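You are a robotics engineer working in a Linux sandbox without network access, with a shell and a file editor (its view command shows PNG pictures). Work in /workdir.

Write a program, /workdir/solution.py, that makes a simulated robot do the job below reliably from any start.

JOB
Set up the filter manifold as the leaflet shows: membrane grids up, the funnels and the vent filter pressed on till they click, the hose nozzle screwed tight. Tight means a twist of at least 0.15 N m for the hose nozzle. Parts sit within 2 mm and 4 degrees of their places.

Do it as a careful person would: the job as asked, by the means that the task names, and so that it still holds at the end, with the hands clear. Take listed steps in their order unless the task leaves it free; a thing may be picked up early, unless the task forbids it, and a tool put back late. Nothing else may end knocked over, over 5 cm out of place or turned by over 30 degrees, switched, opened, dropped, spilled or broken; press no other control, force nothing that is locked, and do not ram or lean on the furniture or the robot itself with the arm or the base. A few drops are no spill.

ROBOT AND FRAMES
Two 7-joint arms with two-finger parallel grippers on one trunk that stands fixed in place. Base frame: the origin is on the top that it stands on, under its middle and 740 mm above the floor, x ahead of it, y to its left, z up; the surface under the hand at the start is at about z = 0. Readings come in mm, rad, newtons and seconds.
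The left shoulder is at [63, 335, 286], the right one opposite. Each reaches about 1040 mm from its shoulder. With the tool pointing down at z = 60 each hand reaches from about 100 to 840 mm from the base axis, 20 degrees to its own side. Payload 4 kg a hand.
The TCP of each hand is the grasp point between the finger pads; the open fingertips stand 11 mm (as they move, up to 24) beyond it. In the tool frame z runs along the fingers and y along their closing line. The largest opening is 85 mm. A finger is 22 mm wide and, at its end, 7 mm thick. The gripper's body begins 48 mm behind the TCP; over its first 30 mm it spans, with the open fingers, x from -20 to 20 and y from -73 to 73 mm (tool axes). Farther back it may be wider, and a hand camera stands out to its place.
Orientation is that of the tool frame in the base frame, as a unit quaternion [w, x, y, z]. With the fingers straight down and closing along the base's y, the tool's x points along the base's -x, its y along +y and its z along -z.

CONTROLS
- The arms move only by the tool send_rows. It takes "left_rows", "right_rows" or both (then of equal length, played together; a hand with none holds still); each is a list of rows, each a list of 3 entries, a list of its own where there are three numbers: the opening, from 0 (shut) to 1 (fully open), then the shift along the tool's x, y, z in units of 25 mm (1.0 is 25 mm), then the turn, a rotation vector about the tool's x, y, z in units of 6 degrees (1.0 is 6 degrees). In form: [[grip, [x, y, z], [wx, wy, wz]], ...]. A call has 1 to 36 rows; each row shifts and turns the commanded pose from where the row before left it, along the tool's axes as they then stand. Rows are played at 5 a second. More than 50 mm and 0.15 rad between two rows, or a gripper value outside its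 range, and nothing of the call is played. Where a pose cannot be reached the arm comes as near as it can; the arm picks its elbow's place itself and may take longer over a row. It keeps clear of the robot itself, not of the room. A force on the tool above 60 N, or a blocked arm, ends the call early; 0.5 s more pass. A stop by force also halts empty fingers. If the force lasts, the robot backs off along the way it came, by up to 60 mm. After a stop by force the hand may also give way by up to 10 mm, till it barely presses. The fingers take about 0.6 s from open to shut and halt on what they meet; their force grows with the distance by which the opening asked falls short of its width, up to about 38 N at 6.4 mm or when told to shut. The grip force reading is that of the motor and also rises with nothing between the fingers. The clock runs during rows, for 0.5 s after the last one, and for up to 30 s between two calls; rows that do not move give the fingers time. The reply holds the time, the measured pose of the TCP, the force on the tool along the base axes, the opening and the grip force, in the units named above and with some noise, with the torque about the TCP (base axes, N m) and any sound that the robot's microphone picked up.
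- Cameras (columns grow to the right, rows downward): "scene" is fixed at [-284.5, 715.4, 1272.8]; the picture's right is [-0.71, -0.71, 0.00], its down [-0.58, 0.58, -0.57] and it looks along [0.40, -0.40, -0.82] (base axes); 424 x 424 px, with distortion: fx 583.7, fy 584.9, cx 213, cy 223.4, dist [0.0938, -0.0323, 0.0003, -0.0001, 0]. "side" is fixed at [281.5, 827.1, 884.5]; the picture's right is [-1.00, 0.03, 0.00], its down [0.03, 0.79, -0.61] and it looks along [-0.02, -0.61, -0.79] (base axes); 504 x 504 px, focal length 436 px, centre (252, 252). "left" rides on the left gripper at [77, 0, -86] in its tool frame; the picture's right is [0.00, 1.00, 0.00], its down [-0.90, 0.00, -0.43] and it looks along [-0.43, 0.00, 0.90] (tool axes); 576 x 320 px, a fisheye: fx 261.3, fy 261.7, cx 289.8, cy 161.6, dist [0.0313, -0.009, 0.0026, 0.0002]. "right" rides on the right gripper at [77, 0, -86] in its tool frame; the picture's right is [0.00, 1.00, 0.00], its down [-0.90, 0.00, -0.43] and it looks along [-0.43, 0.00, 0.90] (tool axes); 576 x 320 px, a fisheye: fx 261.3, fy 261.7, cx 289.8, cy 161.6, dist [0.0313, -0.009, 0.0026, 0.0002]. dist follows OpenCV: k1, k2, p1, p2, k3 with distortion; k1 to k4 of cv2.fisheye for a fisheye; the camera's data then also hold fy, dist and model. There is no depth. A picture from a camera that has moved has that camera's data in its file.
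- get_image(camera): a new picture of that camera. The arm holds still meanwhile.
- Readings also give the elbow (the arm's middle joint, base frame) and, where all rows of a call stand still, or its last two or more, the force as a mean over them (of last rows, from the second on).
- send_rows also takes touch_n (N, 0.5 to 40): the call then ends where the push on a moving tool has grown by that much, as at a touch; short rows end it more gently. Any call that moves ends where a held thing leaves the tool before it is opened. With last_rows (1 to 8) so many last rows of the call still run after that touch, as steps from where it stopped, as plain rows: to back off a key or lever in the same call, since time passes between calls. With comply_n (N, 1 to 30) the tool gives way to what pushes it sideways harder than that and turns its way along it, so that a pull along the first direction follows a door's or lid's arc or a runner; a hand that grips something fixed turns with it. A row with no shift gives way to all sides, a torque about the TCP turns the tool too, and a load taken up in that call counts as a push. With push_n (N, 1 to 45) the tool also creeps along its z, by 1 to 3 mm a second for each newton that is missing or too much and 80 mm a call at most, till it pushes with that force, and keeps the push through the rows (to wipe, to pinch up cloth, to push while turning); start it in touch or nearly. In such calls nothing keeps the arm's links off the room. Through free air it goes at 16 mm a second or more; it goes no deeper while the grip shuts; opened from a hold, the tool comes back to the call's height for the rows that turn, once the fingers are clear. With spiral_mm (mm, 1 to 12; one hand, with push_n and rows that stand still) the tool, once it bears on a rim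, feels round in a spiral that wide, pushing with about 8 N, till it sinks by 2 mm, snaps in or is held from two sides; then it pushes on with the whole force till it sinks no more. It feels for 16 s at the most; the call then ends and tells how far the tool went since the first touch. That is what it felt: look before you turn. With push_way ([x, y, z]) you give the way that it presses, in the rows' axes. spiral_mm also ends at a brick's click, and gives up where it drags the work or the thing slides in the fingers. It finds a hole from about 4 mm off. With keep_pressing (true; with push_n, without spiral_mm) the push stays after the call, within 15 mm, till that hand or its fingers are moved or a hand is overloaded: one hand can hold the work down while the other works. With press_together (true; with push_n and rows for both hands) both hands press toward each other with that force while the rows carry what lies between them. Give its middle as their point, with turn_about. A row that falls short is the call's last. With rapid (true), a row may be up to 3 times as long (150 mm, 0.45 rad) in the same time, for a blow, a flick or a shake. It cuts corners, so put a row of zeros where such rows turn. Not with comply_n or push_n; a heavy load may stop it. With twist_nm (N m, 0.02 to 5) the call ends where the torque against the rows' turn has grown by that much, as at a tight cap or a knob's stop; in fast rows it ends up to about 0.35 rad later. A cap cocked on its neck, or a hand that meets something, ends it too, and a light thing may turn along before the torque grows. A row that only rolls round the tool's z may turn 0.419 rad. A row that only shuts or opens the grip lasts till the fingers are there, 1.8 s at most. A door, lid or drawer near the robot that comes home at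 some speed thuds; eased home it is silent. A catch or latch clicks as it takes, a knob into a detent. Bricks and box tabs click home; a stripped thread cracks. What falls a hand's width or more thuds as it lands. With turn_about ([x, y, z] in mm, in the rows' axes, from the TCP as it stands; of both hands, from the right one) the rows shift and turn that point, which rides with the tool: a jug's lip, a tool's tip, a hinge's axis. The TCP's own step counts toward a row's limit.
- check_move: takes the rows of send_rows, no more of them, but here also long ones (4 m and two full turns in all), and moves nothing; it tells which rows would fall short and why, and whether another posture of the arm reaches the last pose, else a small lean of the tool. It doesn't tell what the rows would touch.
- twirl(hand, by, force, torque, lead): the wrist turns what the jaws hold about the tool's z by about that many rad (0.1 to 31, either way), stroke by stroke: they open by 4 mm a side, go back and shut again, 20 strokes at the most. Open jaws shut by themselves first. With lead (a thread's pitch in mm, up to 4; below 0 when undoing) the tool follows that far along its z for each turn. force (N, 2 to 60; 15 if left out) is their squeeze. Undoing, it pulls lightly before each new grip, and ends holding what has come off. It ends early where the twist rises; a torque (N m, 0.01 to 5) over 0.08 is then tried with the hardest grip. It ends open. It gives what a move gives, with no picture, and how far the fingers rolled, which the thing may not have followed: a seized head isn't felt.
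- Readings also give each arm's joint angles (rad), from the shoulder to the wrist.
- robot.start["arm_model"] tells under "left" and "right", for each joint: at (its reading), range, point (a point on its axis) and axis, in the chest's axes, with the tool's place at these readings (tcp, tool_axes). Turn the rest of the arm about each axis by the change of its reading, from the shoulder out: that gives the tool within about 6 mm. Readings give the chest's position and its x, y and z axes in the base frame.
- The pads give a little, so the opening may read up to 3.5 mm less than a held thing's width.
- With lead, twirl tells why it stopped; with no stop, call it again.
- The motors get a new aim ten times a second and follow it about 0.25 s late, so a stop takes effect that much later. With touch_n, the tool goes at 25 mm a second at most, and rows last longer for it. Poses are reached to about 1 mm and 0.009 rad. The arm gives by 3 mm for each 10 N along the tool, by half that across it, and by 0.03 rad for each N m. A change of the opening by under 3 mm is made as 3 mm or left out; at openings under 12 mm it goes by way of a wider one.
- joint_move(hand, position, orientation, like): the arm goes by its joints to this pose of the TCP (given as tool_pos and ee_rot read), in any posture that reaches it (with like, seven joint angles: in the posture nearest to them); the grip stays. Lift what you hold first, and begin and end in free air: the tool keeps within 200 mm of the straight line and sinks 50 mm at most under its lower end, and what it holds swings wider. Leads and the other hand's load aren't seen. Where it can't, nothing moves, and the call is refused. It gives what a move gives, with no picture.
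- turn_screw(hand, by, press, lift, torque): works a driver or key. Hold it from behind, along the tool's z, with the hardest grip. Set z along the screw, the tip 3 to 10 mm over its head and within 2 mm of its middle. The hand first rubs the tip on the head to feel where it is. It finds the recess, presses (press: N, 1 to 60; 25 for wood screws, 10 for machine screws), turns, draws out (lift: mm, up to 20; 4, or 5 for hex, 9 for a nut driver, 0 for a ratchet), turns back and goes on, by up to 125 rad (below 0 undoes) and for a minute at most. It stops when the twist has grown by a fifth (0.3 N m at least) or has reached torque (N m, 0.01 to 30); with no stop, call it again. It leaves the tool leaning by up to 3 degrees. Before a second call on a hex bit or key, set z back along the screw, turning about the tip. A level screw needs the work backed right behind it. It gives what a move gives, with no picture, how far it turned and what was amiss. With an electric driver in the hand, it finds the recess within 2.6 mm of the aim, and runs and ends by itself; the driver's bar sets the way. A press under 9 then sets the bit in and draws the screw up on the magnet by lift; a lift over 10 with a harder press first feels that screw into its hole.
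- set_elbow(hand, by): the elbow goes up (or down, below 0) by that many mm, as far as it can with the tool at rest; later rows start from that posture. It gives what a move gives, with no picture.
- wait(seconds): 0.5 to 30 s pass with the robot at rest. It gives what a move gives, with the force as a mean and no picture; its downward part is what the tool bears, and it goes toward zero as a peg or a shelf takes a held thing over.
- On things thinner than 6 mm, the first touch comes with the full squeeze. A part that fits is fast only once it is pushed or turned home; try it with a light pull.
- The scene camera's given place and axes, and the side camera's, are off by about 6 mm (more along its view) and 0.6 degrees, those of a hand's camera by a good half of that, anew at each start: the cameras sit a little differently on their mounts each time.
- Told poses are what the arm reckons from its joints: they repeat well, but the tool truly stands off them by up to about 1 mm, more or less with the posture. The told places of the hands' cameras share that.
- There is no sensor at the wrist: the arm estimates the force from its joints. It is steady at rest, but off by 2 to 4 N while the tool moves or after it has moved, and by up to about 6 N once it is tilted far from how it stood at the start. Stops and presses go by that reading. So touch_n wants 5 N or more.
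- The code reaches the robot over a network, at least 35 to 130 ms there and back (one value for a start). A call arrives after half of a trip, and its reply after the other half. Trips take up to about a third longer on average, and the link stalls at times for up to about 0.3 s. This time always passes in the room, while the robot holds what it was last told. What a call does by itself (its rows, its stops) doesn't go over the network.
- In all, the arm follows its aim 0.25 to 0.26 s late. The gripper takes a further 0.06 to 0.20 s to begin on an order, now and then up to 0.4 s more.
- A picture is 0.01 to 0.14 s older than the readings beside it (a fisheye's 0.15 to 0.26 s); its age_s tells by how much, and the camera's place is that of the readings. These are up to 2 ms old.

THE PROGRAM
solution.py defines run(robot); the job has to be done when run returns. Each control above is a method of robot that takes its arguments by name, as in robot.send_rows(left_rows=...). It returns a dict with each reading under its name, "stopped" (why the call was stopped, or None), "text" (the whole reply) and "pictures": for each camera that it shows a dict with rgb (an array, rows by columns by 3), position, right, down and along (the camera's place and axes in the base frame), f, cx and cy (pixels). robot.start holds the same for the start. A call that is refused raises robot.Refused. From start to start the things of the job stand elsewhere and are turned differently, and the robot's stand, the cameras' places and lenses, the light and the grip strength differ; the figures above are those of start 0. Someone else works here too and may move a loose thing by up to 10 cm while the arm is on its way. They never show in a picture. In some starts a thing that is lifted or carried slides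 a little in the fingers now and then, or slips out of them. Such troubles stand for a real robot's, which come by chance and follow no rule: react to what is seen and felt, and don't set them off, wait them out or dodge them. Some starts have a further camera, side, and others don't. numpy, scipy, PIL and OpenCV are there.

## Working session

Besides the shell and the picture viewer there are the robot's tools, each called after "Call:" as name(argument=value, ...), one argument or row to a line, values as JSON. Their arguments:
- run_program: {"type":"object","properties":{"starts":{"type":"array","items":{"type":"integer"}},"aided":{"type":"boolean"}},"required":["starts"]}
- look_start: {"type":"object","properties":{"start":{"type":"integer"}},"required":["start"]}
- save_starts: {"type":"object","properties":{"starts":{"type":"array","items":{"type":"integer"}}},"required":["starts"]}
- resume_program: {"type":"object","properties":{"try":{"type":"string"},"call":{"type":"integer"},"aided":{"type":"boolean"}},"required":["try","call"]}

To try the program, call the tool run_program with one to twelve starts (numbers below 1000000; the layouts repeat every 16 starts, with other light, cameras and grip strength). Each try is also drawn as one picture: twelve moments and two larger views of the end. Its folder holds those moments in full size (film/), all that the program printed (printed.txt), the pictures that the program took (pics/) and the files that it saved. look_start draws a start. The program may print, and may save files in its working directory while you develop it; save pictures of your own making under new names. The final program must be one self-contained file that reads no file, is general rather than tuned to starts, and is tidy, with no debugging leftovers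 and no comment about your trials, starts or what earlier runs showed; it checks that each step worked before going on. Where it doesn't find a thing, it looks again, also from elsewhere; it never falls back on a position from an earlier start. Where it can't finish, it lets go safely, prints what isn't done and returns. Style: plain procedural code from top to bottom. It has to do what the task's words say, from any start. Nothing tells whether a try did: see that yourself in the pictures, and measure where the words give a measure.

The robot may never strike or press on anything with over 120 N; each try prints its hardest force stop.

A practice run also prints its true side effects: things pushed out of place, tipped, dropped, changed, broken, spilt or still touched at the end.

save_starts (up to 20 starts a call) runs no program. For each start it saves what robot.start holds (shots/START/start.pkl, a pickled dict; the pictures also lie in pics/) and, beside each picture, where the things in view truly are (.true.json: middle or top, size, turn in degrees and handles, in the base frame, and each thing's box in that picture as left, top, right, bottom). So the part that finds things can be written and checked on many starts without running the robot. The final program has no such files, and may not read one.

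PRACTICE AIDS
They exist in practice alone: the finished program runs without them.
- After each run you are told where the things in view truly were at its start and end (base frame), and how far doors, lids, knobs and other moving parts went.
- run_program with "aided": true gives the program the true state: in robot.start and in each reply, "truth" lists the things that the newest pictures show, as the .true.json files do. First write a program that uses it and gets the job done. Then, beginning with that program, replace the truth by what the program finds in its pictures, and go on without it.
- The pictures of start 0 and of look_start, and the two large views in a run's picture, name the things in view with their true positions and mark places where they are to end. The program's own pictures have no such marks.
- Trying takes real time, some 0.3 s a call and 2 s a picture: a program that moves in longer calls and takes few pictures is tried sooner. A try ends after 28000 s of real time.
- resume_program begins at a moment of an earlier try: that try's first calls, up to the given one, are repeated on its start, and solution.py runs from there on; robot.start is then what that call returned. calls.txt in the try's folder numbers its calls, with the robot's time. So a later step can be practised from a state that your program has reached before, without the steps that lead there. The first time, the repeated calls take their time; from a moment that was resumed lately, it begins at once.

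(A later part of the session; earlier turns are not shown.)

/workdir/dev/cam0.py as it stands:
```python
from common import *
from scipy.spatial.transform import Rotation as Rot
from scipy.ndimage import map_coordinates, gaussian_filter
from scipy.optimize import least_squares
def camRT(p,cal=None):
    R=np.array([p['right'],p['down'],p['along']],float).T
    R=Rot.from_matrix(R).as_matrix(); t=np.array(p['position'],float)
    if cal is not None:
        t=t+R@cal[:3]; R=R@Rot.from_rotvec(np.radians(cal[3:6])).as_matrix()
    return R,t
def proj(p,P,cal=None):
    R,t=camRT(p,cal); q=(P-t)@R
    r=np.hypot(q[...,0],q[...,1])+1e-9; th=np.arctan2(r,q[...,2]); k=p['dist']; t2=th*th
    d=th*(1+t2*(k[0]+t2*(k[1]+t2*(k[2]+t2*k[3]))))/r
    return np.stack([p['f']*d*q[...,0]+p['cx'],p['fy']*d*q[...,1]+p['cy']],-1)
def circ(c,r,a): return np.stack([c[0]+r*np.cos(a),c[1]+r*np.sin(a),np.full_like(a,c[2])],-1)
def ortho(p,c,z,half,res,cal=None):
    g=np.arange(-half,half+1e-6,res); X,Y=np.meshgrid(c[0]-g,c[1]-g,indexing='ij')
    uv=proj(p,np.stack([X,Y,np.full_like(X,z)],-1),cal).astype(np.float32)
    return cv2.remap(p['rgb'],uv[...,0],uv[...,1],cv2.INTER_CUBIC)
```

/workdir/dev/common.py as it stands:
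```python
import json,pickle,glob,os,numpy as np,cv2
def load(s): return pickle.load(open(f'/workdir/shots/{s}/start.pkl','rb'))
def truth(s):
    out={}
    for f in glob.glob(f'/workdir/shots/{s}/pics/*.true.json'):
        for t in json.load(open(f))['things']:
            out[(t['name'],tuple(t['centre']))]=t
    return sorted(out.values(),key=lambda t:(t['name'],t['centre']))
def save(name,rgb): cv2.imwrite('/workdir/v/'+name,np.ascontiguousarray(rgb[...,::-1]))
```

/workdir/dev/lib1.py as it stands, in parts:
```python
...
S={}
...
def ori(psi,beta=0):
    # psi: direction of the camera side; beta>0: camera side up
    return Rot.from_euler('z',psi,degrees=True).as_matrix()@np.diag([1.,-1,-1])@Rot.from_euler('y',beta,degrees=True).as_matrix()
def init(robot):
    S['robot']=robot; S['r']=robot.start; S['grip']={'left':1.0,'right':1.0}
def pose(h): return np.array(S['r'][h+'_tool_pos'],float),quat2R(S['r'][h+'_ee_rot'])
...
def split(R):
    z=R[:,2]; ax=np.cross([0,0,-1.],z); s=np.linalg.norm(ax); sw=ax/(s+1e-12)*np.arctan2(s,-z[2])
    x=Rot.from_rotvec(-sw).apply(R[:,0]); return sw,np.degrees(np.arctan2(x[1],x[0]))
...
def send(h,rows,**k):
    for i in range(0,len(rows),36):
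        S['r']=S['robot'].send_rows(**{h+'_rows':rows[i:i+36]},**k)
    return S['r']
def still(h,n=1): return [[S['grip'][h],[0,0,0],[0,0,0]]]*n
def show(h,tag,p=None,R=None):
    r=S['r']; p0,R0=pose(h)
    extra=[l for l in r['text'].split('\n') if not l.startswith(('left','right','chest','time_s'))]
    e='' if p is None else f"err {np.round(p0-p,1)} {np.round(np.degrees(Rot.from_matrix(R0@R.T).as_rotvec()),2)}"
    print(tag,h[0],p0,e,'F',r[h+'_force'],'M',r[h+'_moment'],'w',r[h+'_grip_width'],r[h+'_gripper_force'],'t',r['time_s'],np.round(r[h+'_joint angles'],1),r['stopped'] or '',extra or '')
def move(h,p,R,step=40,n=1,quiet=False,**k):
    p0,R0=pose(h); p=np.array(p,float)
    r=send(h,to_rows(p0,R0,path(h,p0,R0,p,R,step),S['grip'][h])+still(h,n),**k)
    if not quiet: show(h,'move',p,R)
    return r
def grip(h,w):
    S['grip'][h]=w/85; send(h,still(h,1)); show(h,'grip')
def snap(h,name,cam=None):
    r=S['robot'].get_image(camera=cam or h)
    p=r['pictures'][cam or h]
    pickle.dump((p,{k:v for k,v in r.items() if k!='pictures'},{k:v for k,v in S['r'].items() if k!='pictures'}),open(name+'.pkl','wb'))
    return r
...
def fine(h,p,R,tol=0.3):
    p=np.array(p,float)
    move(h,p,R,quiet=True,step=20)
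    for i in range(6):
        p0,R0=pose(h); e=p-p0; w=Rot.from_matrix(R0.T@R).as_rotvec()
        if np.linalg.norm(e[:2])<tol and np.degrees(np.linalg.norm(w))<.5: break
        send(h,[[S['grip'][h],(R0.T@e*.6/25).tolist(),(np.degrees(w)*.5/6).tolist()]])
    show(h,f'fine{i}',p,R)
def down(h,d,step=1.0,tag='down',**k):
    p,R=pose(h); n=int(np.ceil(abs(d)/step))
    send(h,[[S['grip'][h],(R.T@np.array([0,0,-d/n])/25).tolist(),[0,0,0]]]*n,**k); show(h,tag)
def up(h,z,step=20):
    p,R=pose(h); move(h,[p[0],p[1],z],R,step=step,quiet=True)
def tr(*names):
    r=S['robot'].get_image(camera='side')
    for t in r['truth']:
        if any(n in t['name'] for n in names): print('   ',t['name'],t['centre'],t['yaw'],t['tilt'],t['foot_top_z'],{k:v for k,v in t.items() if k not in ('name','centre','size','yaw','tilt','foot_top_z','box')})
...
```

Call:
resume_program(
  try="005_start8",
  call=42,
  aided=true,
)

```text
start 8: the program ran to its end; ended at 229 s after 43 calls; force stops 0; side effects: mf vent is still touched; picture: runs/006_start8/film.png
truly, at the start (base frame, mm): steel manifold middle [236.0, 109.0, 51.0], turned -87.0 degrees; rubber bung middle [296.0, 379.0, 15.0], turned -75.0 degrees; rubber bung middle [174.0, 358.0, 15.0], turned -91.0 degrees; rubber bung middle [361.0, 479.0, 15.0], turned -73.0 degrees; filter base middle [361.0, 379.0, 28.0], turned -90.0 degrees; filter base middle [361.0, 314.0, 28.0], turned -90.0 degrees; filter base middle [361.0, 249.0, 28.0], turned -90.0 degrees; membrane disc middle [423.0, -143.0, 25.0], turned -70.0 degrees; membrane disc middle [445.0, -204.0, 25.0], turned -70.0 degrees; membrane disc middle [467.0, -266.0, 25.0], turned -70.0 degrees; filter funnel middle [227.0, -154.0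, 34.0], turned -84.0 degrees; filter funnel middle [275.0, -248.0, 34.0], turned -60.0 degrees; filter funnel middle [191.0, -335.0, 34.0], turned -100.0 degrees; vent filter middle [247.0, 576.0, 28.0], turned -92.0 degrees; hose nozzle middle [363.0, -69.0, 21.0], turned -64.0 degrees; leaflet middle [541.0, 182.0, 133.0], turned -95.0 degrees
truly, at the end (base frame, mm): steel manifold middle [236.0, 109.0, 51.0], turned -87.0 degrees; rubber bung middle [296.0, 379.0, 15.0], turned -75.0 degrees; rubber bung middle [174.0, 358.0, 15.0], turned -91.0 degrees; rubber bung middle [361.0, 479.0, 15.0], turned -73.0 degrees; filter base middle [361.0, 379.0, 28.0], turned -90.0 degrees; filter base middle [361.0, 314.0, 28.0], turned -90.0 degrees; filter base middle [361.0, 249.0, 28.0], turned -90.0 degrees; membrane disc middle [423.0, -143.0, 25.0], turned -70.0 degrees; membrane disc middle [445.0, -204.0, 25.0], turned -70.0 degrees; membrane disc middle [467.0, -266.0, 25.0], turned -70.0 degrees; filter funnel middle [227.0, -154.0, 34.0], turned -84.0 degrees; filter funnel middle [275.0, -248.0, 34.0], turned -60.0 degrees; filter funnel middle [191.0, -335.0, 34.0], turned -100.0 degrees; vent filter middle [230.0, 273.0, 89.0], turned -164.0 degrees; hose nozzle middle [244.0, -55.0, 89.0], turned -67.0 degrees; drying block middle [361.0, 314.0, 13.0], turned -90.0 degrees
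 86. ]  F [-0.1, 0.7, 0.2] M [-0.06, 0.03, -0.09] w 35.7 27.9 t 196.8 [-0.8  0.4  0.2  2.3 -0.2  0.5  0.2]  
move l [299.9 449.6 229.2] err [-0.1 -0.4 -0.8] [ 0.19 -0.43 -0.19] F [-0.6, 1.1, 0.9] M [-0.18, 0.06, -0.03] w 35.7 27.9 t 201.0 [-0.4  0.   0.   2.1 -0.   1.   0.1]  
move l [228.  274.8 231. ] err [0.2 0.3 1. ] [-0.28  0.45  0.06] F [1.1, 0.6, 1.8] M [-0.02, 0.26, -0.02] w 35.7 28.1 t 203.2 [-0.1 -0.1 -0.3  2.2 -0.   1.1  0.1]  
fine0 l [227.8 274.6 164.8] err [ 0.   0.1 -0.2] [0.   0.05 0.06] F [0.2, 1.1, 0.3] M [-0.11, 0.09, 0.17] w 35.7 28.1 t 204.7 [-0.1  0.  -0.4  2.4  0.   0.8  0. ]  
fine5 l [228.1 274.8 131.9] err [ 0.3  0.3 -0.1] [-0.04 -0.05 -0.41] F [0.1, 1.0, 0.6] M [-0.17, -0.03, 0.08] w 37.5 28.5 t 210.6 [-0.   0.1 -0.4  2.5  0.1  0.7 -0.1]  
down l [229.2 273.5 117.9]  F [0.3, 1.0, 2.2] M [-0.05, 0.07, 0.17] w 37.5 28.7 t 219.0 [-0.   0.2 -0.4  2.5  0.1  0.6 -0.1] stopped in row 4 (left hand): the force on the tool changed by as much as was asked; the commanded pose now lies on the row's line, as far along as the tool got ["stopped in row 4 (left hand): the force on the tool changed by as much as was asked; the commanded pose now lies on the row's line, as far along as the tool got"]
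    steel manifold [236.0, 109.0, 51.0] -87.0 0 [0.0, 102.0] {}
    vent filter [228.0, 274.0, 100.0] -164.0 6 [75.0, 125.0] {}
down l [229.4 273.5 117.7]  F [0.4, 1.1, 4.0] M [-0.07, 0.09, 0.17] w 37.5 28.8 t 220.3 [-0.   0.2 -0.4  2.5  0.1  0.6 -0.1]  
down l [231.4 273.1 115.7]  F [3.2, 1.0, 4.1] M [-0.18, 0.1, 0.18] w 37.5 28.6 t 221.4 [-0.   0.2 -0.4  2.5  0.1  0.6 -0.1]  
down l [231.6 273.2 113.9]  F [4.1, 0.5, 1.7] M [-0.17, 0.01, 0.28] w 37.5 29.4 t 222.6 [-0.   0.2 -0.4  2.5  0.1  0.6 -0.1]  
down l [231.5 273.  112.6]  F [3.8, 0.6, 1.9] M [-0.15, 0.0, 0.28] w 37.5 28.9 t 223.8 [-0.   0.2 -0.4  2.5  0.1  0.6 -0.1]  
down l [231.6 273.2 111.3]  F [3.9, 0.7, 1.8] M [-0.13, 0.02, 0.24] w 37.5 29.0 t 224.9 [-0.   0.2 -0.4  2.5  0.1  0.6 -0.1]  
down l [231.5 273.1 109.8]  F [4.4, 0.4, 2.1] M [-0.1, -0.02, 0.28] w 37.5 29.3 t 226.1 [-0.   0.2 -0.4  2.5  0.1  0.6 -0.1]  
down l [231.6 273.1 107.9]  F [4.1, -0.2, 1.9] M [-0.19, -0.09, 0.27] w 37.5 28.6 t 227.3 [ 0.   0.2 -0.4  2.5  0.1  0.5 -0.1]  
down l [231.3 272.8 106.2]  F [4.6, 1.3, 2.1] M [-0.21, -0.23, 0.28] w 37.5 29.6 t 228.5 [ 0.   0.2 -0.4  2.5  0.1  0.5 -0.1]  
    steel manifold [236.0, 109.0, 51.0] -87.0 0 [0.0, 102.0] {}
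    vent filter [230.0, 273.0, 89.0] -164.0 5 [64.0, 113.0] {}
```

```bash
cd /workdir; head -18 runs/006_start8/printed.txt | cut -c1-330; cat >> dev/common.py <<'E'
def sheet(run,names,out='a.png',box=(110,320,170,410),z=2,cols=4,flip=True):
    ims=[]
    for n in names:
        d=f'/workdir/runs/{run}/' if '/' not in n else '/workdir/runs/'
        im=pickle.load(open(d+n+'.pkl','rb'))[0]['rgb'][box[0]:box[1],box[2]:box[3]]
        im=np.ascontiguousarray(cv2.resize(im[::-1,::-1] if flip else im,None,fx=z,fy=z,interpolation=cv2.INTER_CUBIC))
        cv2.putText(im,n,(5,15),0,.5,(255,255,0)); ims.append(im)
    while len(ims)%cols: ims.append(ims[0]*0)
    save(out,np.vstack([np.hstack(ims[i:i+cols]) for i in range(0,len(ims),cols)]))
E
cd dev; python3 -c "
from common import *
sheet('006_start8',['005_start8/noz_grip','005_start8/noz_held','005_start8/noz_hover','005_start8/noz_touch','vf_pre','vf_grip','vf_held','vf_hover','vf_near','vf_touch','vf_done'],z=1.6)"
```

```text
twirl r [244.1 -55.2  96.3]  F [0.4, -1.0, -0.5] M [0.1, 0.14, 0.07] w 41.7 0.1 t 168.4 [ 1.   0.4  0.   2.2 -0.   0.6 -0.9] it turns too hard, or the strokes slip, at about 0.36 N m ['fingers rolled: 4.102', 'strokes: 5', 'stopped: it turns too hard, or the strokes slip, at about 0.36 N m']
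    steel manifold [236.0, 109.0, 51.0] -87.0 0 [0.0, 102.0] {}
    hose nozzle [244.0, -55.0, 89.0] -64.0 0 [68.0, 110.0] {}
twirl r [244.4 -55.2  96.3]  F [-0.1, 1.3, -1.1] M [-0.16, 0.01, 0.05] w 41.7 0.2 t 180.1 [ 1.   0.4  0.   2.2 -0.1  0.6 -1. ] the twist at the wrist rose to the torque asked for ['fingers rolled: 0.035', 'strokes: 2', 'stopped: the twist at the wrist rose to the torque asked for']
    steel manifold [236.0, 109.0, 51.0] -87.0 0 [0.0, 102.0] {}
    hose nozzle [244.0, -55.0, 89.0] -67.0 0 [68.0, 110.0] {}
move r [ 300.7 -400.3  299.5] err [ 0.7 -0.3 -0.5] [-0.07  0.25  0.3 ] F [1.4, -0.5, -1.6] M [0.15, 0.14, -0.11] w 41.7 0.1 t 185.3 [ 0.5 -0.2  0.7  2.   0.1  1.3 -0.2]  
fine1 l [247.5 575.7  45.7] err [ 0.2 -0.2 -0.3] [-0.26  0.01 -0.1 ] F [-0.4, 0.4, 1.9] M [-0.02, -0.13, 0.24] w 60.3 0.0 t 192.8 [-0.8  0.5  0.1  2.3 -0.2  0.3  0.3]  
grip l [247.5 575.8  45.6]  F [-0.7, 0.6, 0.8] M [-0.09, -0.11, 0.14] w 35.7 28.2 t 194.5 [-0.8  0.5  0.1  2.3 -0.2  0.3  0.3]  
lift l [247.7 575.7  86. ]  F [-0.1, 0.7, 0.2] M [-0.06, 0.03, -0.09] w 35.7 27.9 t 196.8 [-0.8  0.4  0.2  2.3 -0.2  0.5  0.2]  
move l [299.9 449.6 229.2] err [-0.1 -0.4 -0.8] [ 0.19 -0.43 -0.19] F [-0.6, 1.1, 0.9] M [-0.18, 0.06, -0.03] w 35.7 27.9 t 201.0 [-0.4  0.   0.   2.1 -0.   1.   0.1]  
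move l [228.  274.8 231. ] err [0.2 0.3 1. ] [-0.28  0.45  0.06] F [1.1, 0.6, 1.8] M [-0.02, 0.26, -0.02] w 35.7 28.1 t 203.2 [-0.1 -0.1 -0.3  2.2 -0.   1.1  0.1]  
fine0 l [227.8 274.6 164.8] err [ 0.   0.1 -0.2] [0.   0.05 0.06] F [0.2, 1.1, 0.3] M [-0.11, 0.09, 0.17] w 35.7 28.1 t 204.7 [-0.1  0.  -0.4  2.4  0.   0.8  0. ]  
fine5 l [228.1 274.8 131.9] err [ 0.3  0.3 -0.1] [-0.04 -0.05 -0.41] F [0.1, 1.0, 0.6] M [-0.17, -0.03, 0.08] w 37.5 28.5 t 210.6 [-0.   0.1 -0.4  2.5  0.1  0.7 -0.1]  
down l [229.2 273.5 117.9]  F [0.3, 1.0, 2.2] M [-0.05, 0.07, 0.17] w 37.5 28.7 t 219.0 [-0.   0.2 -0.4  2.5  0.1  0.6 -0.1] stopped in row 4 (left hand): the force on the tool changed by as much as was asked; the commanded pose now lies on the row's line, as far along as the tool got ["stopped in row 4 (left hand): the force on
    steel manifold [236.0, 109.0, 51.0] -87.0 0 [0.0, 102.0] {}
    vent filter [228.0, 274.0, 100.0] -164.0 6 [75.0, 125.0] {}
down l [229.4 273.5 117.7]  F [0.4, 1.1, 4.0] M [-0.07, 0.09, 0.17] w 37.5 28.8 t 220.3 [-0.   0.2 -0.4  2.5  0.1  0.6 -0.1]  
```

View /workdir/v/a.png

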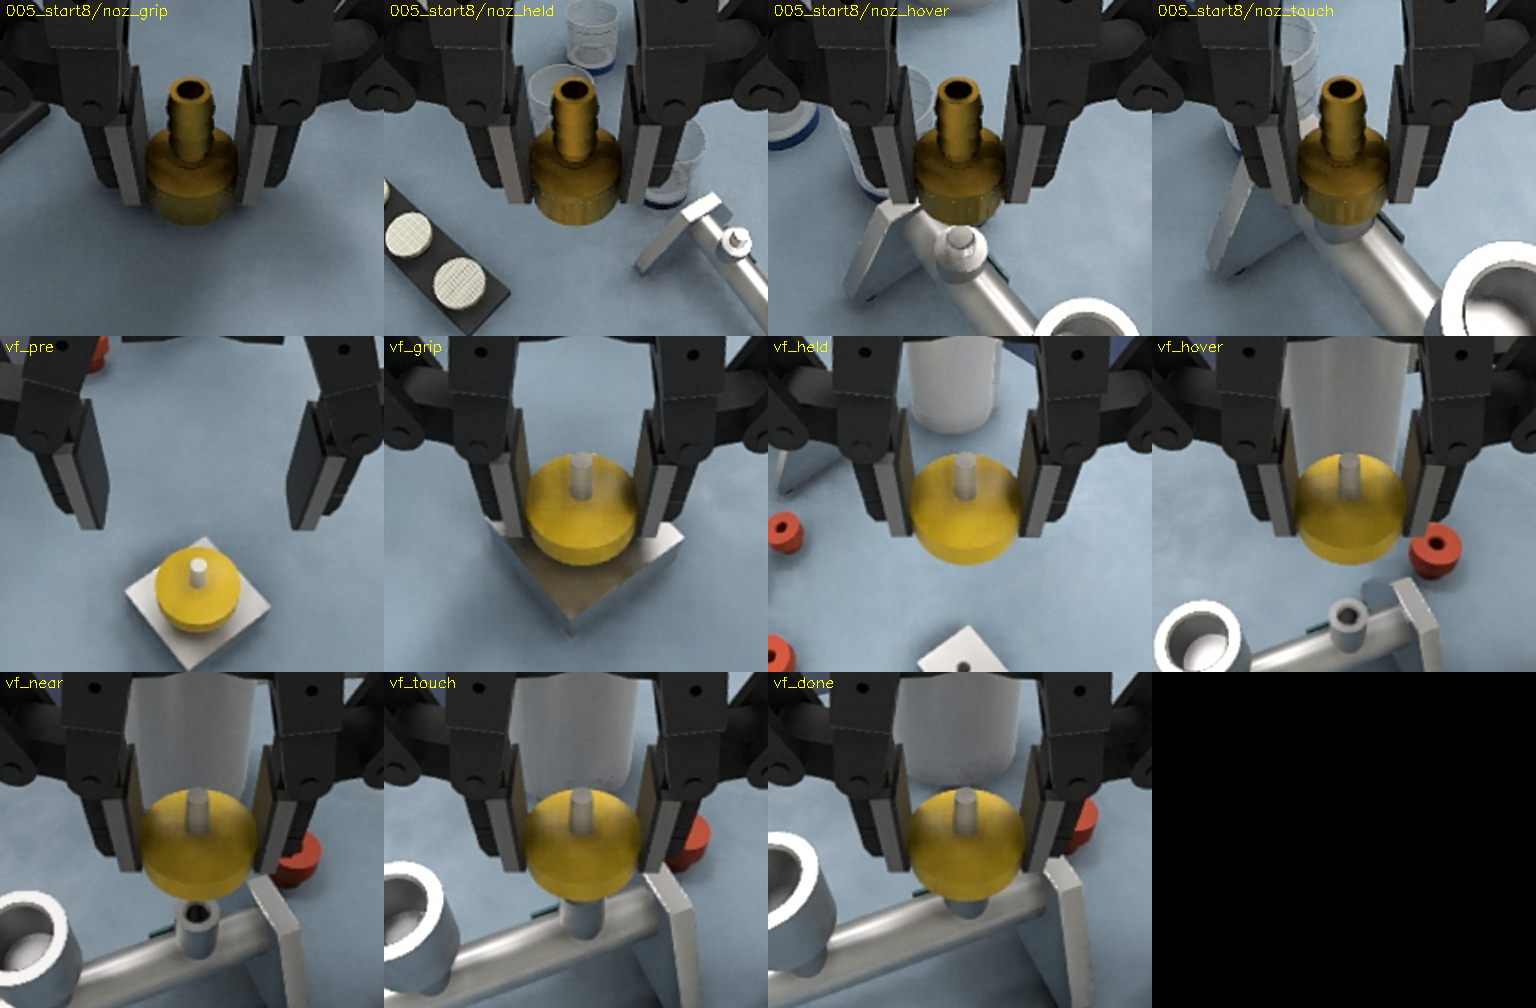

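```bash
cd /workdir; head -60 runs/006_start8/calls.txt | tail -20 | tr '\n' ';'; python3 - <<'E'
s=open('dev/lib1.py').read()
s=s.replace("""rows[i:i+36]},**k)
""","""rows[i:i+36]},**k)
        if S['r']['stopped']: break
""")
s=s.replace("""if not l.startswith(('left','right','chest','time_s'))]""","""if not l.startswith(('left','right','chest','time_s','stopped'))]""").replace("r['stopped'] or ''","(r['stopped'] or '')[:70]")
s+='''
def tip(w): return np.sqrt(57.15**2-(w/2-4.9)**2)-32
def offs(R,w,low,mid):
    # TCP relative to the part's origin
    s=R[2,0]; c=-R[2,2]
    z=low+tip(w)*c+11*abs(s); d=(z-mid)/c
    return np.array([0,0,mid])-R[:,2]*d
def cycle(h,name,src,dst,psi0,psi1,beta,w,low,mid,start,depth,fmax,step=1.0,wg=0):
    R=ori(psi0,beta); p=np.array(src)+offs(R,w,low,mid)
    up(h,max(pose(h)[0][2],260)); move(h,[p[0],p[1],260],R,quiet=True)
    S['grip'][h]=min(85,w+16)/85; move(h,p+[0,0,60],R,n=2,quiet=True); snap(h,name+'_pre')
    fine(h,p,R); grip(h,wg); snap(h,name+'_grip'); down(h,-40,5,'lift'); up(h,260); snap(h,name+'_held')
    R=ori(psi1,beta); o=offs(R,w,low,mid); p=np.array(dst)+o
    move(h,[p[0],p[1],max(260,p[2]+60)],R,quiet=True); move(h,p+[0,0,start+45],R,n=2,quiet=True); snap(h,name+'_hover'); fine(h,p+[0,0,start],R); snap(h,name+'_near')
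    f0=np.array(S['r'][h+'_force'])
    for i in range(int(depth/step)):
        P,Q=pose(h); r=send(h,[[S['grip'][h],(Q.T@np.array([0,0,-step])/25).tolist(),[0,0,0]]]+still(h,1))
        extra=[l for l in r['text'].split('\\n') if not l.startswith(('left','right','chest','time_s'))]
        f=np.array(r[h+'_force'])-f0
        print('     ',np.round(pose(h)[0]-o-[dst[0],dst[1],0],1),np.round(f,1),r[h+'_grip_width'],extra or '')
        if f[2]>fmax or r['stopped']: break
    snap(h,name+'_in'); down(h,-f[2]*.3,1,'relax'); grip(h,w+10); down(h,-50,5,'off'); snap(h,name+'_after')
'''
open('dev/lib1.py','w').write(s)
E
cat dev/lib1.py > solution.py; cat >> solution.py <<'E'
def run(robot):
    init(robot)
    h='left'; S['grip']['right']=.5
    cycle(h,'vf',[247.3,575.9,5],[227.8,274.5,63],50,-20,-10,38,15,22,26,45,38,1.5); tr('vent f','manifold')
    C=[236.8,108.9]
    cycle(h,'bung',[362,478,0],[*C,87],20,0,0,35,17,23,18,33,25,1.5); tr('bung')
    cycle(h,'base',[361.8,248.4,5],[*C,85],160,0,0,48,29,39,36,54,25,2); tr('base')
    up(h,300); move(h,[300,450,300],ori(30))
    h='right'
    cycle(h,'mem',[422.9,-143.7,22],[*C,128],20,60,0,40,2,4,12,22,6); tr('memb')
    cycle(h,'fun',[276,-248.4,0],[*C,120],60,60,0,57,42,55,20,45,40,1.5); tr('funnel','memb','base','bung')
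E
```

```text
41 124.5 s get_image;42 124.6 s get_image;43 168.4 s twirl;44 168.5 s get_image;45 180.1 s twirl;46 180.2 s get_image;47 182.8 s send_rows;48 185.3 s send_rows;49 186.3 s send_rows;50 188.7 s send_rows;51 190.4 s send_rows;52 190.5 s get_image;53 192.1 s send_rows;54 192.8 s send_rows;55 194.5 s send_rows;56 194.6 s get_image;57 196.8 s send_rows;58 199.1 s send_rows;59 199.2 s get_image;60 201.0 s send_rows;
```

Call:
resume_program(
  try="006_start8",
  call=48,
  aided=true,
)

```text
start 8: the program ran to its end; ended at 451 s after 243 calls; force stops 0; side effects: none; picture: runs/007_start8/film.png
truly, at the start (base frame, mm): steel manifold middle [236.0, 109.0, 51.0], turned -87.0 degrees; rubber bung middle [296.0, 379.0, 15.0], turned -75.0 degrees; rubber bung middle [174.0, 358.0, 15.0], turned -91.0 degrees; rubber bung middle [361.0, 479.0, 15.0], turned -73.0 degrees; filter base middle [361.0, 379.0, 28.0], turned -90.0 degrees; filter base middle [361.0, 314.0, 28.0], turned -90.0 degrees; filter base middle [361.0, 249.0, 28.0], turned -90.0 degrees; membrane disc middle [423.0, -143.0, 25.0], turned -70.0 degrees; membrane disc middle [445.0, -204.0, 25.0], turned -70.0 degrees; membrane disc middle [467.0, -266.0, 25.0], turned -70.0 degrees; filter funnel middle [227.0, -154.0, 34.0], turned -84.0 degrees; filter funnel middle [275.0, -248.0, 34.0], turned -60.0 degrees; filter funnel middle [191.0, -335.0, 34.0], turned -100.0 degrees; vent filter middle [247.0, 576.0, 28.0], turned -92.0 degrees; hose nozzle middle [363.0, -69.0, 21.0], turned -64.0 degrees; leaflet middle [541.0, 182.0, 133.0], turned -95.0 degrees
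truly, at the end (base frame, mm): steel manifold middle [236.0, 109.0, 51.0], turned -87.0 degrees; rubber bung middle [296.0, 379.0, 15.0], turned -75.0 degrees; rubber bung middle [174.0, 358.0, 15.0], turned -91.0 degrees; rubber bung middle [236.0, 110.0, 101.0], turned -90.0 degrees; filter base middle [361.0, 379.0, 28.0], turned -90.0 degrees; filter base middle [361.0, 314.0, 28.0], turned -89.0 degrees; filter base middle [236.0, 110.0, 111.0], turned 109.0 degrees; membrane disc middle [236.0, 110.0, 134.0], turned -31.0 degrees; membrane disc middle [445.0, -204.0, 25.0], turned -70.0 degrees; membrane disc middle [467.0, -266.0, 25.0], turned -70.0 degrees; filter funnel middle [227.0, -154.0, 34.0], turned -84.0 degrees; filter funnel middle [236.0, 110.0, 161.0], turned -61.0 degrees; filter funnel middle [191.0, -335.0, 34.0], turned -100.0 degrees; vent filter middle [228.0, 274.0, 86.0], turned -164.0 degrees; hose nozzle middle [244.0, -55.0, 89.0], turned -67.0 degrees; drying block middle [361.0, 314.0, 13.0], turned -90.0 degrees
1 -2.000e-01  1.343e+02] [ 1.3 -0.6  0.1] 56.4 
      [1.000e-01 1.000e-01 1.326e+02] [ 1.1 -0.8  0.4] 56.4 
      [1.000e-01 0.000e+00 1.316e+02] [-0.3 -0.3  0.1] 56.4 
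      [  0.    0.4 129.9] [-0.3 -1.1  0.4] 56.4 
      [  0.3   0.3 128.5] [-0.5 -0.6 -0.4] 56.4 
      [  0.3   0.4 128.4] [-0.7 -1.3  3.4] 56.4 
      [  0.4   0.6 128.3] [-0.9 -1.8  5.2] 56.4 
      [  0.4   0.4 128.3] [-1.1 -0.6  6.4] 56.4 
      [  0.4   0.5 128.2] [-1.8 -2.1  9.9] 56.4 
      [  0.4   0.5 128.2] [-1.9 -2.4 11.8] 56.4 
      [  0.4   0.6 128.1] [-2.4 -3.4 15.5] 56.4 
      [  0.5   0.8 128. ] [-2.3 -3.6 17.1] 56.4 
      [  0.4   1.3 127. ] [-2.5 -4.6 19.3] 56.4 ['heard: snap']
      [  0.6   1.6 127. ] [-2.7 -5.2 21.1] 56.4 
      [  0.6   1.8 126.6] [-2.  -5.7 24.2] 56.4 
      [  0.9   2.5 126.3] [-2.  -5.9 25.8] 56.4 
      [  1.2   2.7 125.6] [-2.  -5.  26.4] 56.4 
      [  1.5   3.4 124.1] [-0.9 -4.6 27.3] 56.4 
      [  1.    3.3 123.2] [-1.  -4.5 26.9] 56.4 
      [  1.4   2.9 119. ] [-0.7 -4.5 22.3] 56.1 
      [  1.2   2.8 118.9] [ 0.3 -4.5 23.8] 56.1 
      [  1.3   3.1 118.7] [-1.2 -5.4 27.4] 56.1 
      [  1.3   3.5 118. ] [-0.1 -5.7 28.2] 56.1 
      [  1.4   3.4 115.2] [-1.2 -5.  26.8] 56.1 
      [  1.3   3.5 115.1] [-1.6 -5.4 28.6] 56.1 
      [  1.2   3.5 113.5] [-1.3 -4.3 29.1] 56.1 
      [  1.4   3.7 112.3] [-2.1 -4.7 29.8] 56.1 
relax r [238.1 112.4 174.3]  F [-0.6, 1.4, 13.4] M [0.37, -0.29, 0.09] w 56.1 27.4 t 446.3 [ 1.2  0.5  0.   1.6  0.   1.  -0.1]  
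grip r [238.1 112.1 174.3]  F [-1.2, -1.1, 0.6] M [0.22, -0.16, 0.05] w 66.9 0.1 t 447.9 [ 1.2  0.5  0.   1.6  0.   1.  -0.1]  
off r [237.2 110.4 216.4]  F [-1.0, 0.0, -2.0] M [-0.19, -0.04, 0.05] w 66.9 0.0 t 450.5 [ 1.2  0.5 -0.   1.5  0.   1.1 -0.1]  
    rubber bung [296.0, 379.0, 15.0] -75.0 0 [0.0, 30.0] {}
    rubber bung [174.0, 358.0, 15.0] -91.0 0 [0.0, 30.0] {}
    rubber bung [236.0, 110.0, 101.0] -90.0 0 [86.0, 116.0] {}
    filter base [361.0, 379.0, 28.0] -90.0 0 [5.0, 51.0] {}
    filter base [361.0, 314.0, 28.0] -89.0 0 [5.0, 51.0] {}
    filter base [236.0, 110.0, 111.0] 109.0 0 [88.0, 134.0] {}
    membrane disc [236.0, 110.0, 134.0] -31.0 0 [131.0, 137.0] {}
    membrane disc [445.0, -204.0, 25.0] -70.0 0 [22.0, 28.0] {}
    membrane disc [467.0, -266.0, 25.0] -70.0 0 [22.0, 28.0] {}
    filter funnel [227.0, -154.0, 34.0] -84.0 0 [0.0, 68.0] {}
    filter funnel [236.0, 110.0, 161.0] -61.0 0 [127.0, 195.0] {}
    filter funnel [191.0, -335.0, 34.0] -100.0 0 [0.0, 68.0] {}
```

```bash
cd /workdir; d=$(ls -d runs/*|tail -1); sed 's/ M \[[^]]*\]//; s/ t [0-9.]* \[[^]]*\]//; s/  */ /g' $d/printed.txt | cut -c1-150
```

```text
fine3 l [249.4 578.4 45. ] err [0.1 0.1 0.1] [-0.17 -0.2 0.17] F [0.0, 0.6, 1.1] w 54.3 0.0 
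grip l [249.5 578.4 45.3] F [0.2, 0.4, 0.8] w 36.0 28.0 
lift l [249.1 578.2 84.8] F [-0.5, 1.6, 0.2] w 36.0 28.4 
fine5 l [230.3 273.9 128.7] err [-0.5 0.5 -0.2] [-0.16 0.27 0.49] F [0.2, 1.0, 0.2] w 37.5 28.9 
 [-0.6 0.5 87.1] [-0.4 0.1 0.7] 37.5 
 [-0.1 0.3 85.3] [0.4 0.2 0.5] 37.5 
 [-0.3 0.4 84.3] [1. 0. 1.4] 37.5 
 [-0.2 0.3 82.5] [ 0.6 -0.3 1.2] 37.5 
 [-0.6 -0.1 81.2] [ 0.1 -0.5 1.2] 37.5 
 [-0.3 -0. 79.5] [-0.1 -0.1 0.6] 37.5 
 [-0.4 -0.1 78.3] [0.1 0. 0.4] 37.5 
 [ 0.2 -0.2 76.7] [0.9 0.2 1.6] 37.5 
 [ 0.2 -0.1 75.8] [1.3 0.8 2.5] 37.5 
 [ 0.6 -0.2 74. ] [2.1 0.8 1. ] 37.5 
 [ 0.5 -0. 72.4] [3.1 1. 1.6] 37.5 
 [ 0.4 -0.3 70.6] [3.6 0.1 1.6] 37.5 
 [ 0.4 -0.1 68.9] [3.4 0.5 1.9] 37.5 
 [ 0.4 -0.1 68.2] [2.9 0.6 2.2] 37.5 
 [ 0.6 -0.3 65.9] [1.6 0.3 1. ] 37.5 
 [ 0.7 0.3 64.5] [ 3.4 -1. 1.1] 37.5 
 [ 0.7 0.1 64.1] [2.8 0.7 6.2] 37.5 
 [ 0.7 -0.2 63.2] [3.3 2. 7.4] 37.5 ['heard: snap']
 [ 0.7 -0.2 63.1] [ 2.7 2.3 11.4] 37.5 
 [ 0.7 -0.2 63. ] [ 2. 2. 17.7] 37.5 
 [ 0.7 -0.3 62.9] [ 1.4 1.9 21. ] 37.5 
 [ 0.8 -0.1 62.7] [ 0.9 2.1 27.8] 37.5 
 [ 0.9 -0.2 62.4] [ 0.6 2. 29.8] 37.5 
 [ 1. -0. 60.9] [-0.1 1.8 30.2] 37.5 
 [ 0.9 -0. 59.7] [ 0.4 2.5 30.5] 37.5 
 [ 0.9 -0. 57.7] [-0.1 3.1 29.6] 37.2 
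 [ 0.9 -0.2 56.2] [ 0. 2.2 29.3] 37.2 
 [ 1.2 -0.1 55. ] [ 0.3 2.2 29.4] 37.2 
 [ 0.8 0.1 52.9] [ 0.2 1.3 28.3] 37.2 
 [ 1.1 0.1 51.7] [-0.3 1.7 29.5] 37.2 
relax l [231.9 273.5 91.5] F [2.3, 1.8, 0.1] w 37.2 28.8 
grip l [230.5 273.2 91.4] F [0.0, 1.3, 1.0] w 47.7 0.1 
off l [230.7 273.7 141.7] F [0.0, 0.4, 1.7] w 47.7 0.1 
 steel manifold [236.0, 109.0, 51.0] -87.0 0 [0.0, 102.0] {}
 vent filter [228.0, 274.0, 86.0] -164.0 0 [63.0, 108.0] {}
fine2 l [362. 477.8 40.6] err [ 0. -0.2 -0.1] [-0.09 -0.13 -0.19] F [0.3, 0.8, 0.7] w 50.7 0.1 
grip l [362. 478. 41.1] F [0.3, 0.4, 2.2] w 27.9 29.0 
lift l [361.8 477.9 81.1] F [0.8, 1.8, 0.9] w 27.9 29.3 
fine0 l [237. 108.9 145.5] err [ 0.2 0. -0.2] [-0.11 -0.11 -0.11] F [-0.3, 0.8, 1.1] w 27.9 28.4 
 [ 0.2 0.2 103.5] [0.3 0.2 0.5] 27.9 
 [ 0. 0.4 101.2] [0.1 0. 0.1] 27.9 
 [ 0.2 0.5 100.2] [0.2 0.3 0.3] 27.9 
 [ 0.4 0.4 98.7] [-0.2 0. 0.8] 27.9 
 [ 0.5 0.2 96.9] [0. 0.4 0.5] 27.9 
 [ 0.2 0.2 95.9] [-0.8 0.1 0.9] 27.9 
 [ 0.2 0.1 94.3] [-0.9 0. 0. ] 27.9 
 [ 0.3 0. 92.3] [ 0.1 0.2 -0.8] 27.9 
 [-0.1 0.1 91.4] [ 0.2 0.5 -0.2] 27.9 
 [ 0.3 0. 89.8] [ 0. -0.1 -0.7] 27.9 
 [ 0.4 -0.4 88.2] [-0.6 -0.2 0.5] 27.9 
 [ 0.6 -0.2 87.2] [-0.5 0. 0.5] 27.9 
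 [ 0.2 -0.2 86.4] [-0.8 0.5 3.8] 27.9 
 [ 0.2 -0.2 86.4] [-1.5 1.2 9.9] 28.5 
 [ 0.2 -0.2 86.4] [-2.1 1.9 13.1] 28.5 
 [ 0.2 -0.3 86.3] [-2.5 2.6 18.6] 28.5 
 [ 0.5 -0.2 85.7] [-2.5 2.9 19.2] 28.5 
 [ 0.6 -0.2 85.3] [-2.9 1.6 23. ] 28.8 
 [ 0.6 -0.2 85.3] [-3.2 2.4 27.4] 28.8 
relax l [237.4 108.7 126.1] F [-1.1, 0.7, 5.0] w 28.5 28.9 
grip l [237.1 108.8 124.9] F [0.4, 0.7, 2.0] w 45.3 0.0 
off l [237. 109. 175.] F [-0.7, 1.2, 0.5] w 45.3 0.1 
 rubber bung [296.0, 379.0, 15.0] -75.0 0 [0.0, 30.0] {}
 rubber bung [174.0, 358.0, 15.0] -91.0 0 [0.0, 30.0] {}
 rubber bung [237.0, 109.0, 101.0] -93.0 0 [86.0, 116.0] {}
fine1 l [362. 248.5 55.5] err [ 0.2 0.1 -0.4] [ 0.07 -0.25 -0.04] F [-0.6, 0.8, 2.1] w 64.5 0.1 
grip l [362.1 248.4 55.8] F [-0.5, 1.5, 2.5] w 48.0 28.8 
lift l [361.5 248.6 96.1] F [-0.2, 0.8, 0.2] w 48.0 28.3 
fine3 l [236.6 109.1 171.3] err [-0.2 0.2 -0.6] [-0.11 0.11 0. ] F [-0.4, 1.7, 1.2] w 48.0 28.7 
 [ -0.3 0.4 118.3] [-0.9 -0.4 0.2] 48.0 
 [ -0.2 0.6 116.2] [ 0.2 -0.4 -0.1] 48.0 
 [-1.000e-01 5.000e-01 1.146e+02] [-0.5 -1.3 0.4] 48.0 
 [ 0.3 0.7 113.6] [0.3 1. 3.4] 48.0 
 [ -0.5 0.5 110.1] [ 0.7 -0.6 -0.1] 48.0 
 [ -0.4 0.2 108.6] [ 0.3 -0.9 0.2] 48.0 
 [ -0.5 0.3 106.4] [ 0.3 -0.4 -0.3] 48.0 
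 [-1.000e-01 4.000e-01 1.045e+02] [ 0.3 -0.5 0.2] 48.0 
 [ -0.2 0.3 102.7] [-0.2 -0.4 -0.9] 48.0 
 [ -0.4 0.8 100.3] [-0.8 0. -0.2] 48.0 
 [-0.4 0.5 98.3] [ 0.6 -0.4 -0.1] 48.0 
 [-0.3 0.3 96.9] [ 0. -0.3 0.2] 48.0 
 [ 0. 0.3 94.7] [ 0.9 -0.5 -0.2] 48.0 
 [-0.2 0.2 92.5] [ 0.5 -0.8 -0.9] 48.0 
 [-0.1 0.3 90.3] [ 0.9 -0.9 -0.4] 48.0 
 [-0.1 0.2 89.4] [ 1.2 -0.9 0.7] 48.0 
 [-0.1 -0.2 88.7] [ 0.6 -0.2 4.4] 48.0 
 [ 0. -0.1 88.6] [-0.6 -0.8 10.8] 48.0 
 [ 0.1 -0.1 87.4] [-1.1 0.1 14.3] 48.0 
 [ 0.1 -0.3 87.1] [-1.5 0.1 18.1] 48.0 
 [ 0.2 -0.4 87. ] [-2.3 1.5 23.9] 48.0 
 [ 0.2 -0.4 86.9] [-2.6 2.2 26.7] 48.0 
relax l [237.1 108.4 137.8] F [-0.5, 0.7, 9.4] w 48.0 28.4 
grip l [237. 108.6 137.8] F [0.8, 1.2, 1.1] w 58.5 0.0 
off l [236.4 109.6 186.1] F [-0.3, 0.7, 0.9] w 58.5 0.1 
 filter base [361.0, 379.0, 28.0] -90.0 0 [5.0, 51.0] {}
 filter base [361.0, 314.0, 28.0] -89.0 0 [5.0, 51.0] {}
 filter base [236.0, 109.0, 111.0] 110.0 0 [88.0, 134.0] {}
move l [300.3 449.9 299.8] err [ 0.3 -0.1 -0.2] [ 0.05 0.25 -0.2 ] F [0.9, 0.4, 1.4] w 58.5 0.1 
fine0 r [ 422.9 -143.8 47.5] err [ 0. -0.1 0.4] [-0.34 -0.06 0.04] F [-0.1, -1.0, 0.1] w 56.4 0.0 
grip r [ 422.9 -143.8 47.6] F [0.0, -0.9, 0.1] w 39.9 29.0 
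lift r [ 423.4 -144.4 87.4] F [0.9, 0.2, -2.4] w 39.9 29.2 
fine3 r [236.9 108.9 165.4] err [0.1 0. 0.3] [0.1 0.06 0.1 ] F [0.6, -2.1, -0.2] w 39.9 29.1 
 [1.000e-01 1.000e-01 1.392e+02] [-0.2 -0.4 0.9] 39.9 
 [0.000e+00 1.000e-01 1.382e+02] [-0.2 -0.9 0.2] 39.9 
 [-1.00e-01 0.00e+00 1.37e+02] [-0.7 -0.3 0.6] 39.9 
 [1.000e-01 0.000e+00 1.358e+02] [-0.5 0.7 0.9] 39.9 
 [1.000e-01 2.000e-01 1.349e+02] [-1.1 1.3 -0.3] 39.9 
 [1.000e-01 2.000e-01 1.351e+02] [-1.1 1.4 -0.4] 39.9 
 [ 0.3 0.2 133.9] [-1.5 1.5 -0.8] 39.9 
 [ 0.4 0.3 132.8] [-1.3 1.7 -0.5] 39.9 
 [1.000e-01 1.000e-01 1.314e+02] [-1.5 2.1 -0.2] 39.9 
 [0.000e+00 1.000e-01 1.315e+02] [-2.2 2. 2.8] 39.9 
 [0.000e+00 1.000e-01 1.314e+02] [-2.4 1.5 4.8] 39.9 
 [ 0. 0.2 131.4] [-2.6 0.8 6.6] 39.9 
relax r [236.8 109.1 156.6] F [-1.6, -0.1, 2.9] w 39.9 28.8 
grip r [236.7 109.3 155.4] F [-1.1, 0.7, 0.1] w 50.4 0.1 
off r [237.2 109.4 205.7] F [-0.1, -0.1, -1.0] w 50.4 0.0 
 membrane disc [237.0, 110.0, 134.0] -30.0 0 [131.0, 137.0] {}
 membrane disc [445.0, -204.0, 25.0] -70.0 0 [22.0, 28.0] {}
 membrane disc [467.0, -266.0, 25.0] -70.0 0 [22.0, 28.0] {}
fine4 r [ 276. -248.2 62. ] err [ 0. 0.2 -0. ] [-0.11 0.2 0.26] F [-1.0, -0.1, -2.0] w 73.5 0.1 
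grip r [ 276.1 -248.2 62.1] F [-0.5, 0.3, -1.7] w 56.4 28.9 
lift r [ 275.6 -248.5 101.9] F [0.3, 0.3, -1.2] w 56.4 28.3 
fine1 r [236.9 108.7 202. ] err [ 0.1 -0.2 -0. ] [0.1 0.06 0.1 ] F [0.0, 1.6, -0.1] w 56.4 28.8 
 [0.000e+00 1.000e-01 1.387e+02] [ 0.6 -0.4 -1.1] 56.4 
 [-1.000e-01 1.000e-01 1.372e+02] [ 1.5 0. -0.3] 56.4 
 [ 1.000e-01 -1.000e-01 1.354e+02] [ 1.5 0.4 -0.7] 56.4 
 [ 1.000e-01 -2.000e-01 1.343e+02] [ 1.3 -0.6 0.1] 56.4 
 [1.000e-01 1.000e-01 1.326e+02] [ 1.1 -0.8 0.4] 56.4 
 [1.000e-01 0.000e+00 1.316e+02] [-0.3 -0.3 0.1] 56.4 
 [ 0. 0.4 129.9] [-0.3 -1.1 0.4] 56.4 
 [ 0.3 0.3 128.5] [-0.5 -0.6 -0.4] 56.4 
 [ 0.3 0.4 128.4] [-0.7 -1.3 3.4] 56.4 
 [ 0.4 0.6 128.3] [-0.9 -1.8 5.2] 56.4 
 [ 0.4 0.4 128.3] [-1.1 -0.6 6.4] 56.4 
 [ 0.4 0.5 128.2] [-1.8 -2.1 9.9] 56.4 
 [ 0.4 0.5 128.2] [-1.9 -2.4 11.8] 56.4 
 [ 0.4 0.6 128.1] [-2.4 -3.4 15.5] 56.4 
 [ 0.5 0.8 128. ] [-2.3 -3.6 17.1] 56.4 
 [ 0.4 1.3 127. ] [-2.5 -4.6 19.3] 56.4 ['heard: snap']
 [ 0.6 1.6 127. ] [-2.7 -5.2 21.1] 56.4 
 [ 0.6 1.8 126.6] [-2. -5.7 24.2] 56.4 
 [ 0.9 2.5 126.3] [-2. -5.9 25.8] 56.4 
 [ 1.2 2.7 125.6] [-2. -5. 26.4] 56.4 
 [ 1.5 3.4 124.1] [-0.9 -4.6 27.3] 56.4 
 [ 1. 3.3 123.2] [-1. -4.5 26.9] 56.4 
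 [ 1.4 2.9 119. ] [-0.7 -4.5 22.3] 56.1 
 [ 1.2 2.8 118.9] [ 0.3 -4.5 23.8] 56.1 
 [ 1.3 3.1 118.7] [-1.2 -5.4 27.4] 56.1 
 [ 1.3 3.5 118. ] [-0.1 -5.7 28.2] 56.1 
 [ 1.4 3.4 115.2] [-1.2 -5. 26.8] 56.1 
 [ 1.3 3.5 115.1] [-1.6 -5.4 28.6] 56.1 
 [ 1.2 3.5 113.5] [-1.3 -4.3 29.1] 56.1 
 [ 1.4 3.7 112.3] [-2.1 -4.7 29.8] 56.1 
relax r [238.1 112.4 174.3] F [-0.6, 1.4, 13.4] w 56.1 27.4 
grip r [238.1 112.1 174.3] F [-1.2, -1.1, 0.6] w 66.9 0.1 
off r [237.2 110.4 216.4] F [-1.0, 0.0, -2.0] w 66.9 0.0 
 rubber bung [296.0, 379.0, 15.0] -75.0 0 [0.0, 30.0] {}
 rubber bung [174.0, 358.0, 15.0] -91.0 0 [0.0, 30.0] {}
 rubber bung [236.0, 110.0, 101.0] -90.0 0 [86.0, 116.0] {}
 filter base [361.0, 379.0, 28.0] -90.0 0 [5.0, 51.0] {}
 filter base [361.0, 314.0, 28.0] -89.0 0 [5.0, 51.0] {}
 filter base [236.0, 110.0, 111.0] 109.0 0 [88.0, 134.0] {}
 membrane disc [236.0, 110.0, 134.0] -31.0 0 [131.0, 137.0] {}
 membrane disc [445.0, -204.0, 25.0] -70.0 0 [22.0, 28.0] {}
 membrane disc [467.0, -266.0, 25.0] -70.0 0 [22.0, 28.0] {}
 filter funnel [227.0, -154.0, 34.0] -84.0 0 [0.0, 68.0] {}
 filter funnel [236.0, 110.0, 161.0] -61.0 0 [127.0, 195.0] {}
 filter funnel [191.0, -335.0, 34.0] -100.0 0 [0.0, 68.0] {}
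```

```bash
cd /workdir/dev; cat > walls.py <<'E'
from cam0 import *
def pj(p,P):
    if p.get('model')=='fisheye': return proj(p,P)
    R,t=camRT(p); q=(P-t)@R; x=q[...,0]/np.maximum(q[...,2],1); y=q[...,1]/np.maximum(q[...,2],1); k=p.get('dist',np.zeros(5)); r2=np.minimum(x*x+y*y,2)
    d=1+k[0]*r2+k[1]*r2*r2
    return np.stack([p['f']*d*x+p['cx'],p.get('fy',p['f'])*d*y+p['cy']],-1)
def om(p,z,res=5):
    X,Y=np.meshgrid(np.arange(1000,-400,-res),np.arange(1200,-1200,-res),indexing='ij')
    uv=pj(p,np.stack([X,Y,np.full(X.shape,z)],-1).astype(float)).astype(np.float32)
    im=cv2.remap(p['rgb'],uv[...,0],uv[...,1],cv2.INTER_LINEAR)
    for y in range(-1000,1001,250): cv2.line(im,((1200-y)//res,0),((1200-y)//res,999),(255,255,0) if y==0 else (0,160,0))
    for x in range(0,1000,250): cv2.line(im,(0,(1000-x)//res),(999,(1000-x)//res),(255,255,0) if x==0 else (0,160,0))
    return im
if __name__=='__main__':
    rows=[]
    for s in (7,13,12,5):
        p=load(s)['pictures']; rows.append(np.hstack([om(p['scene'],0),om(p['right'],0),om(p['right'],-740),om(p['left'],0)]))
    save('a.png',np.vstack(rows))
E
python3 walls.py
```

```text
(no output)
```

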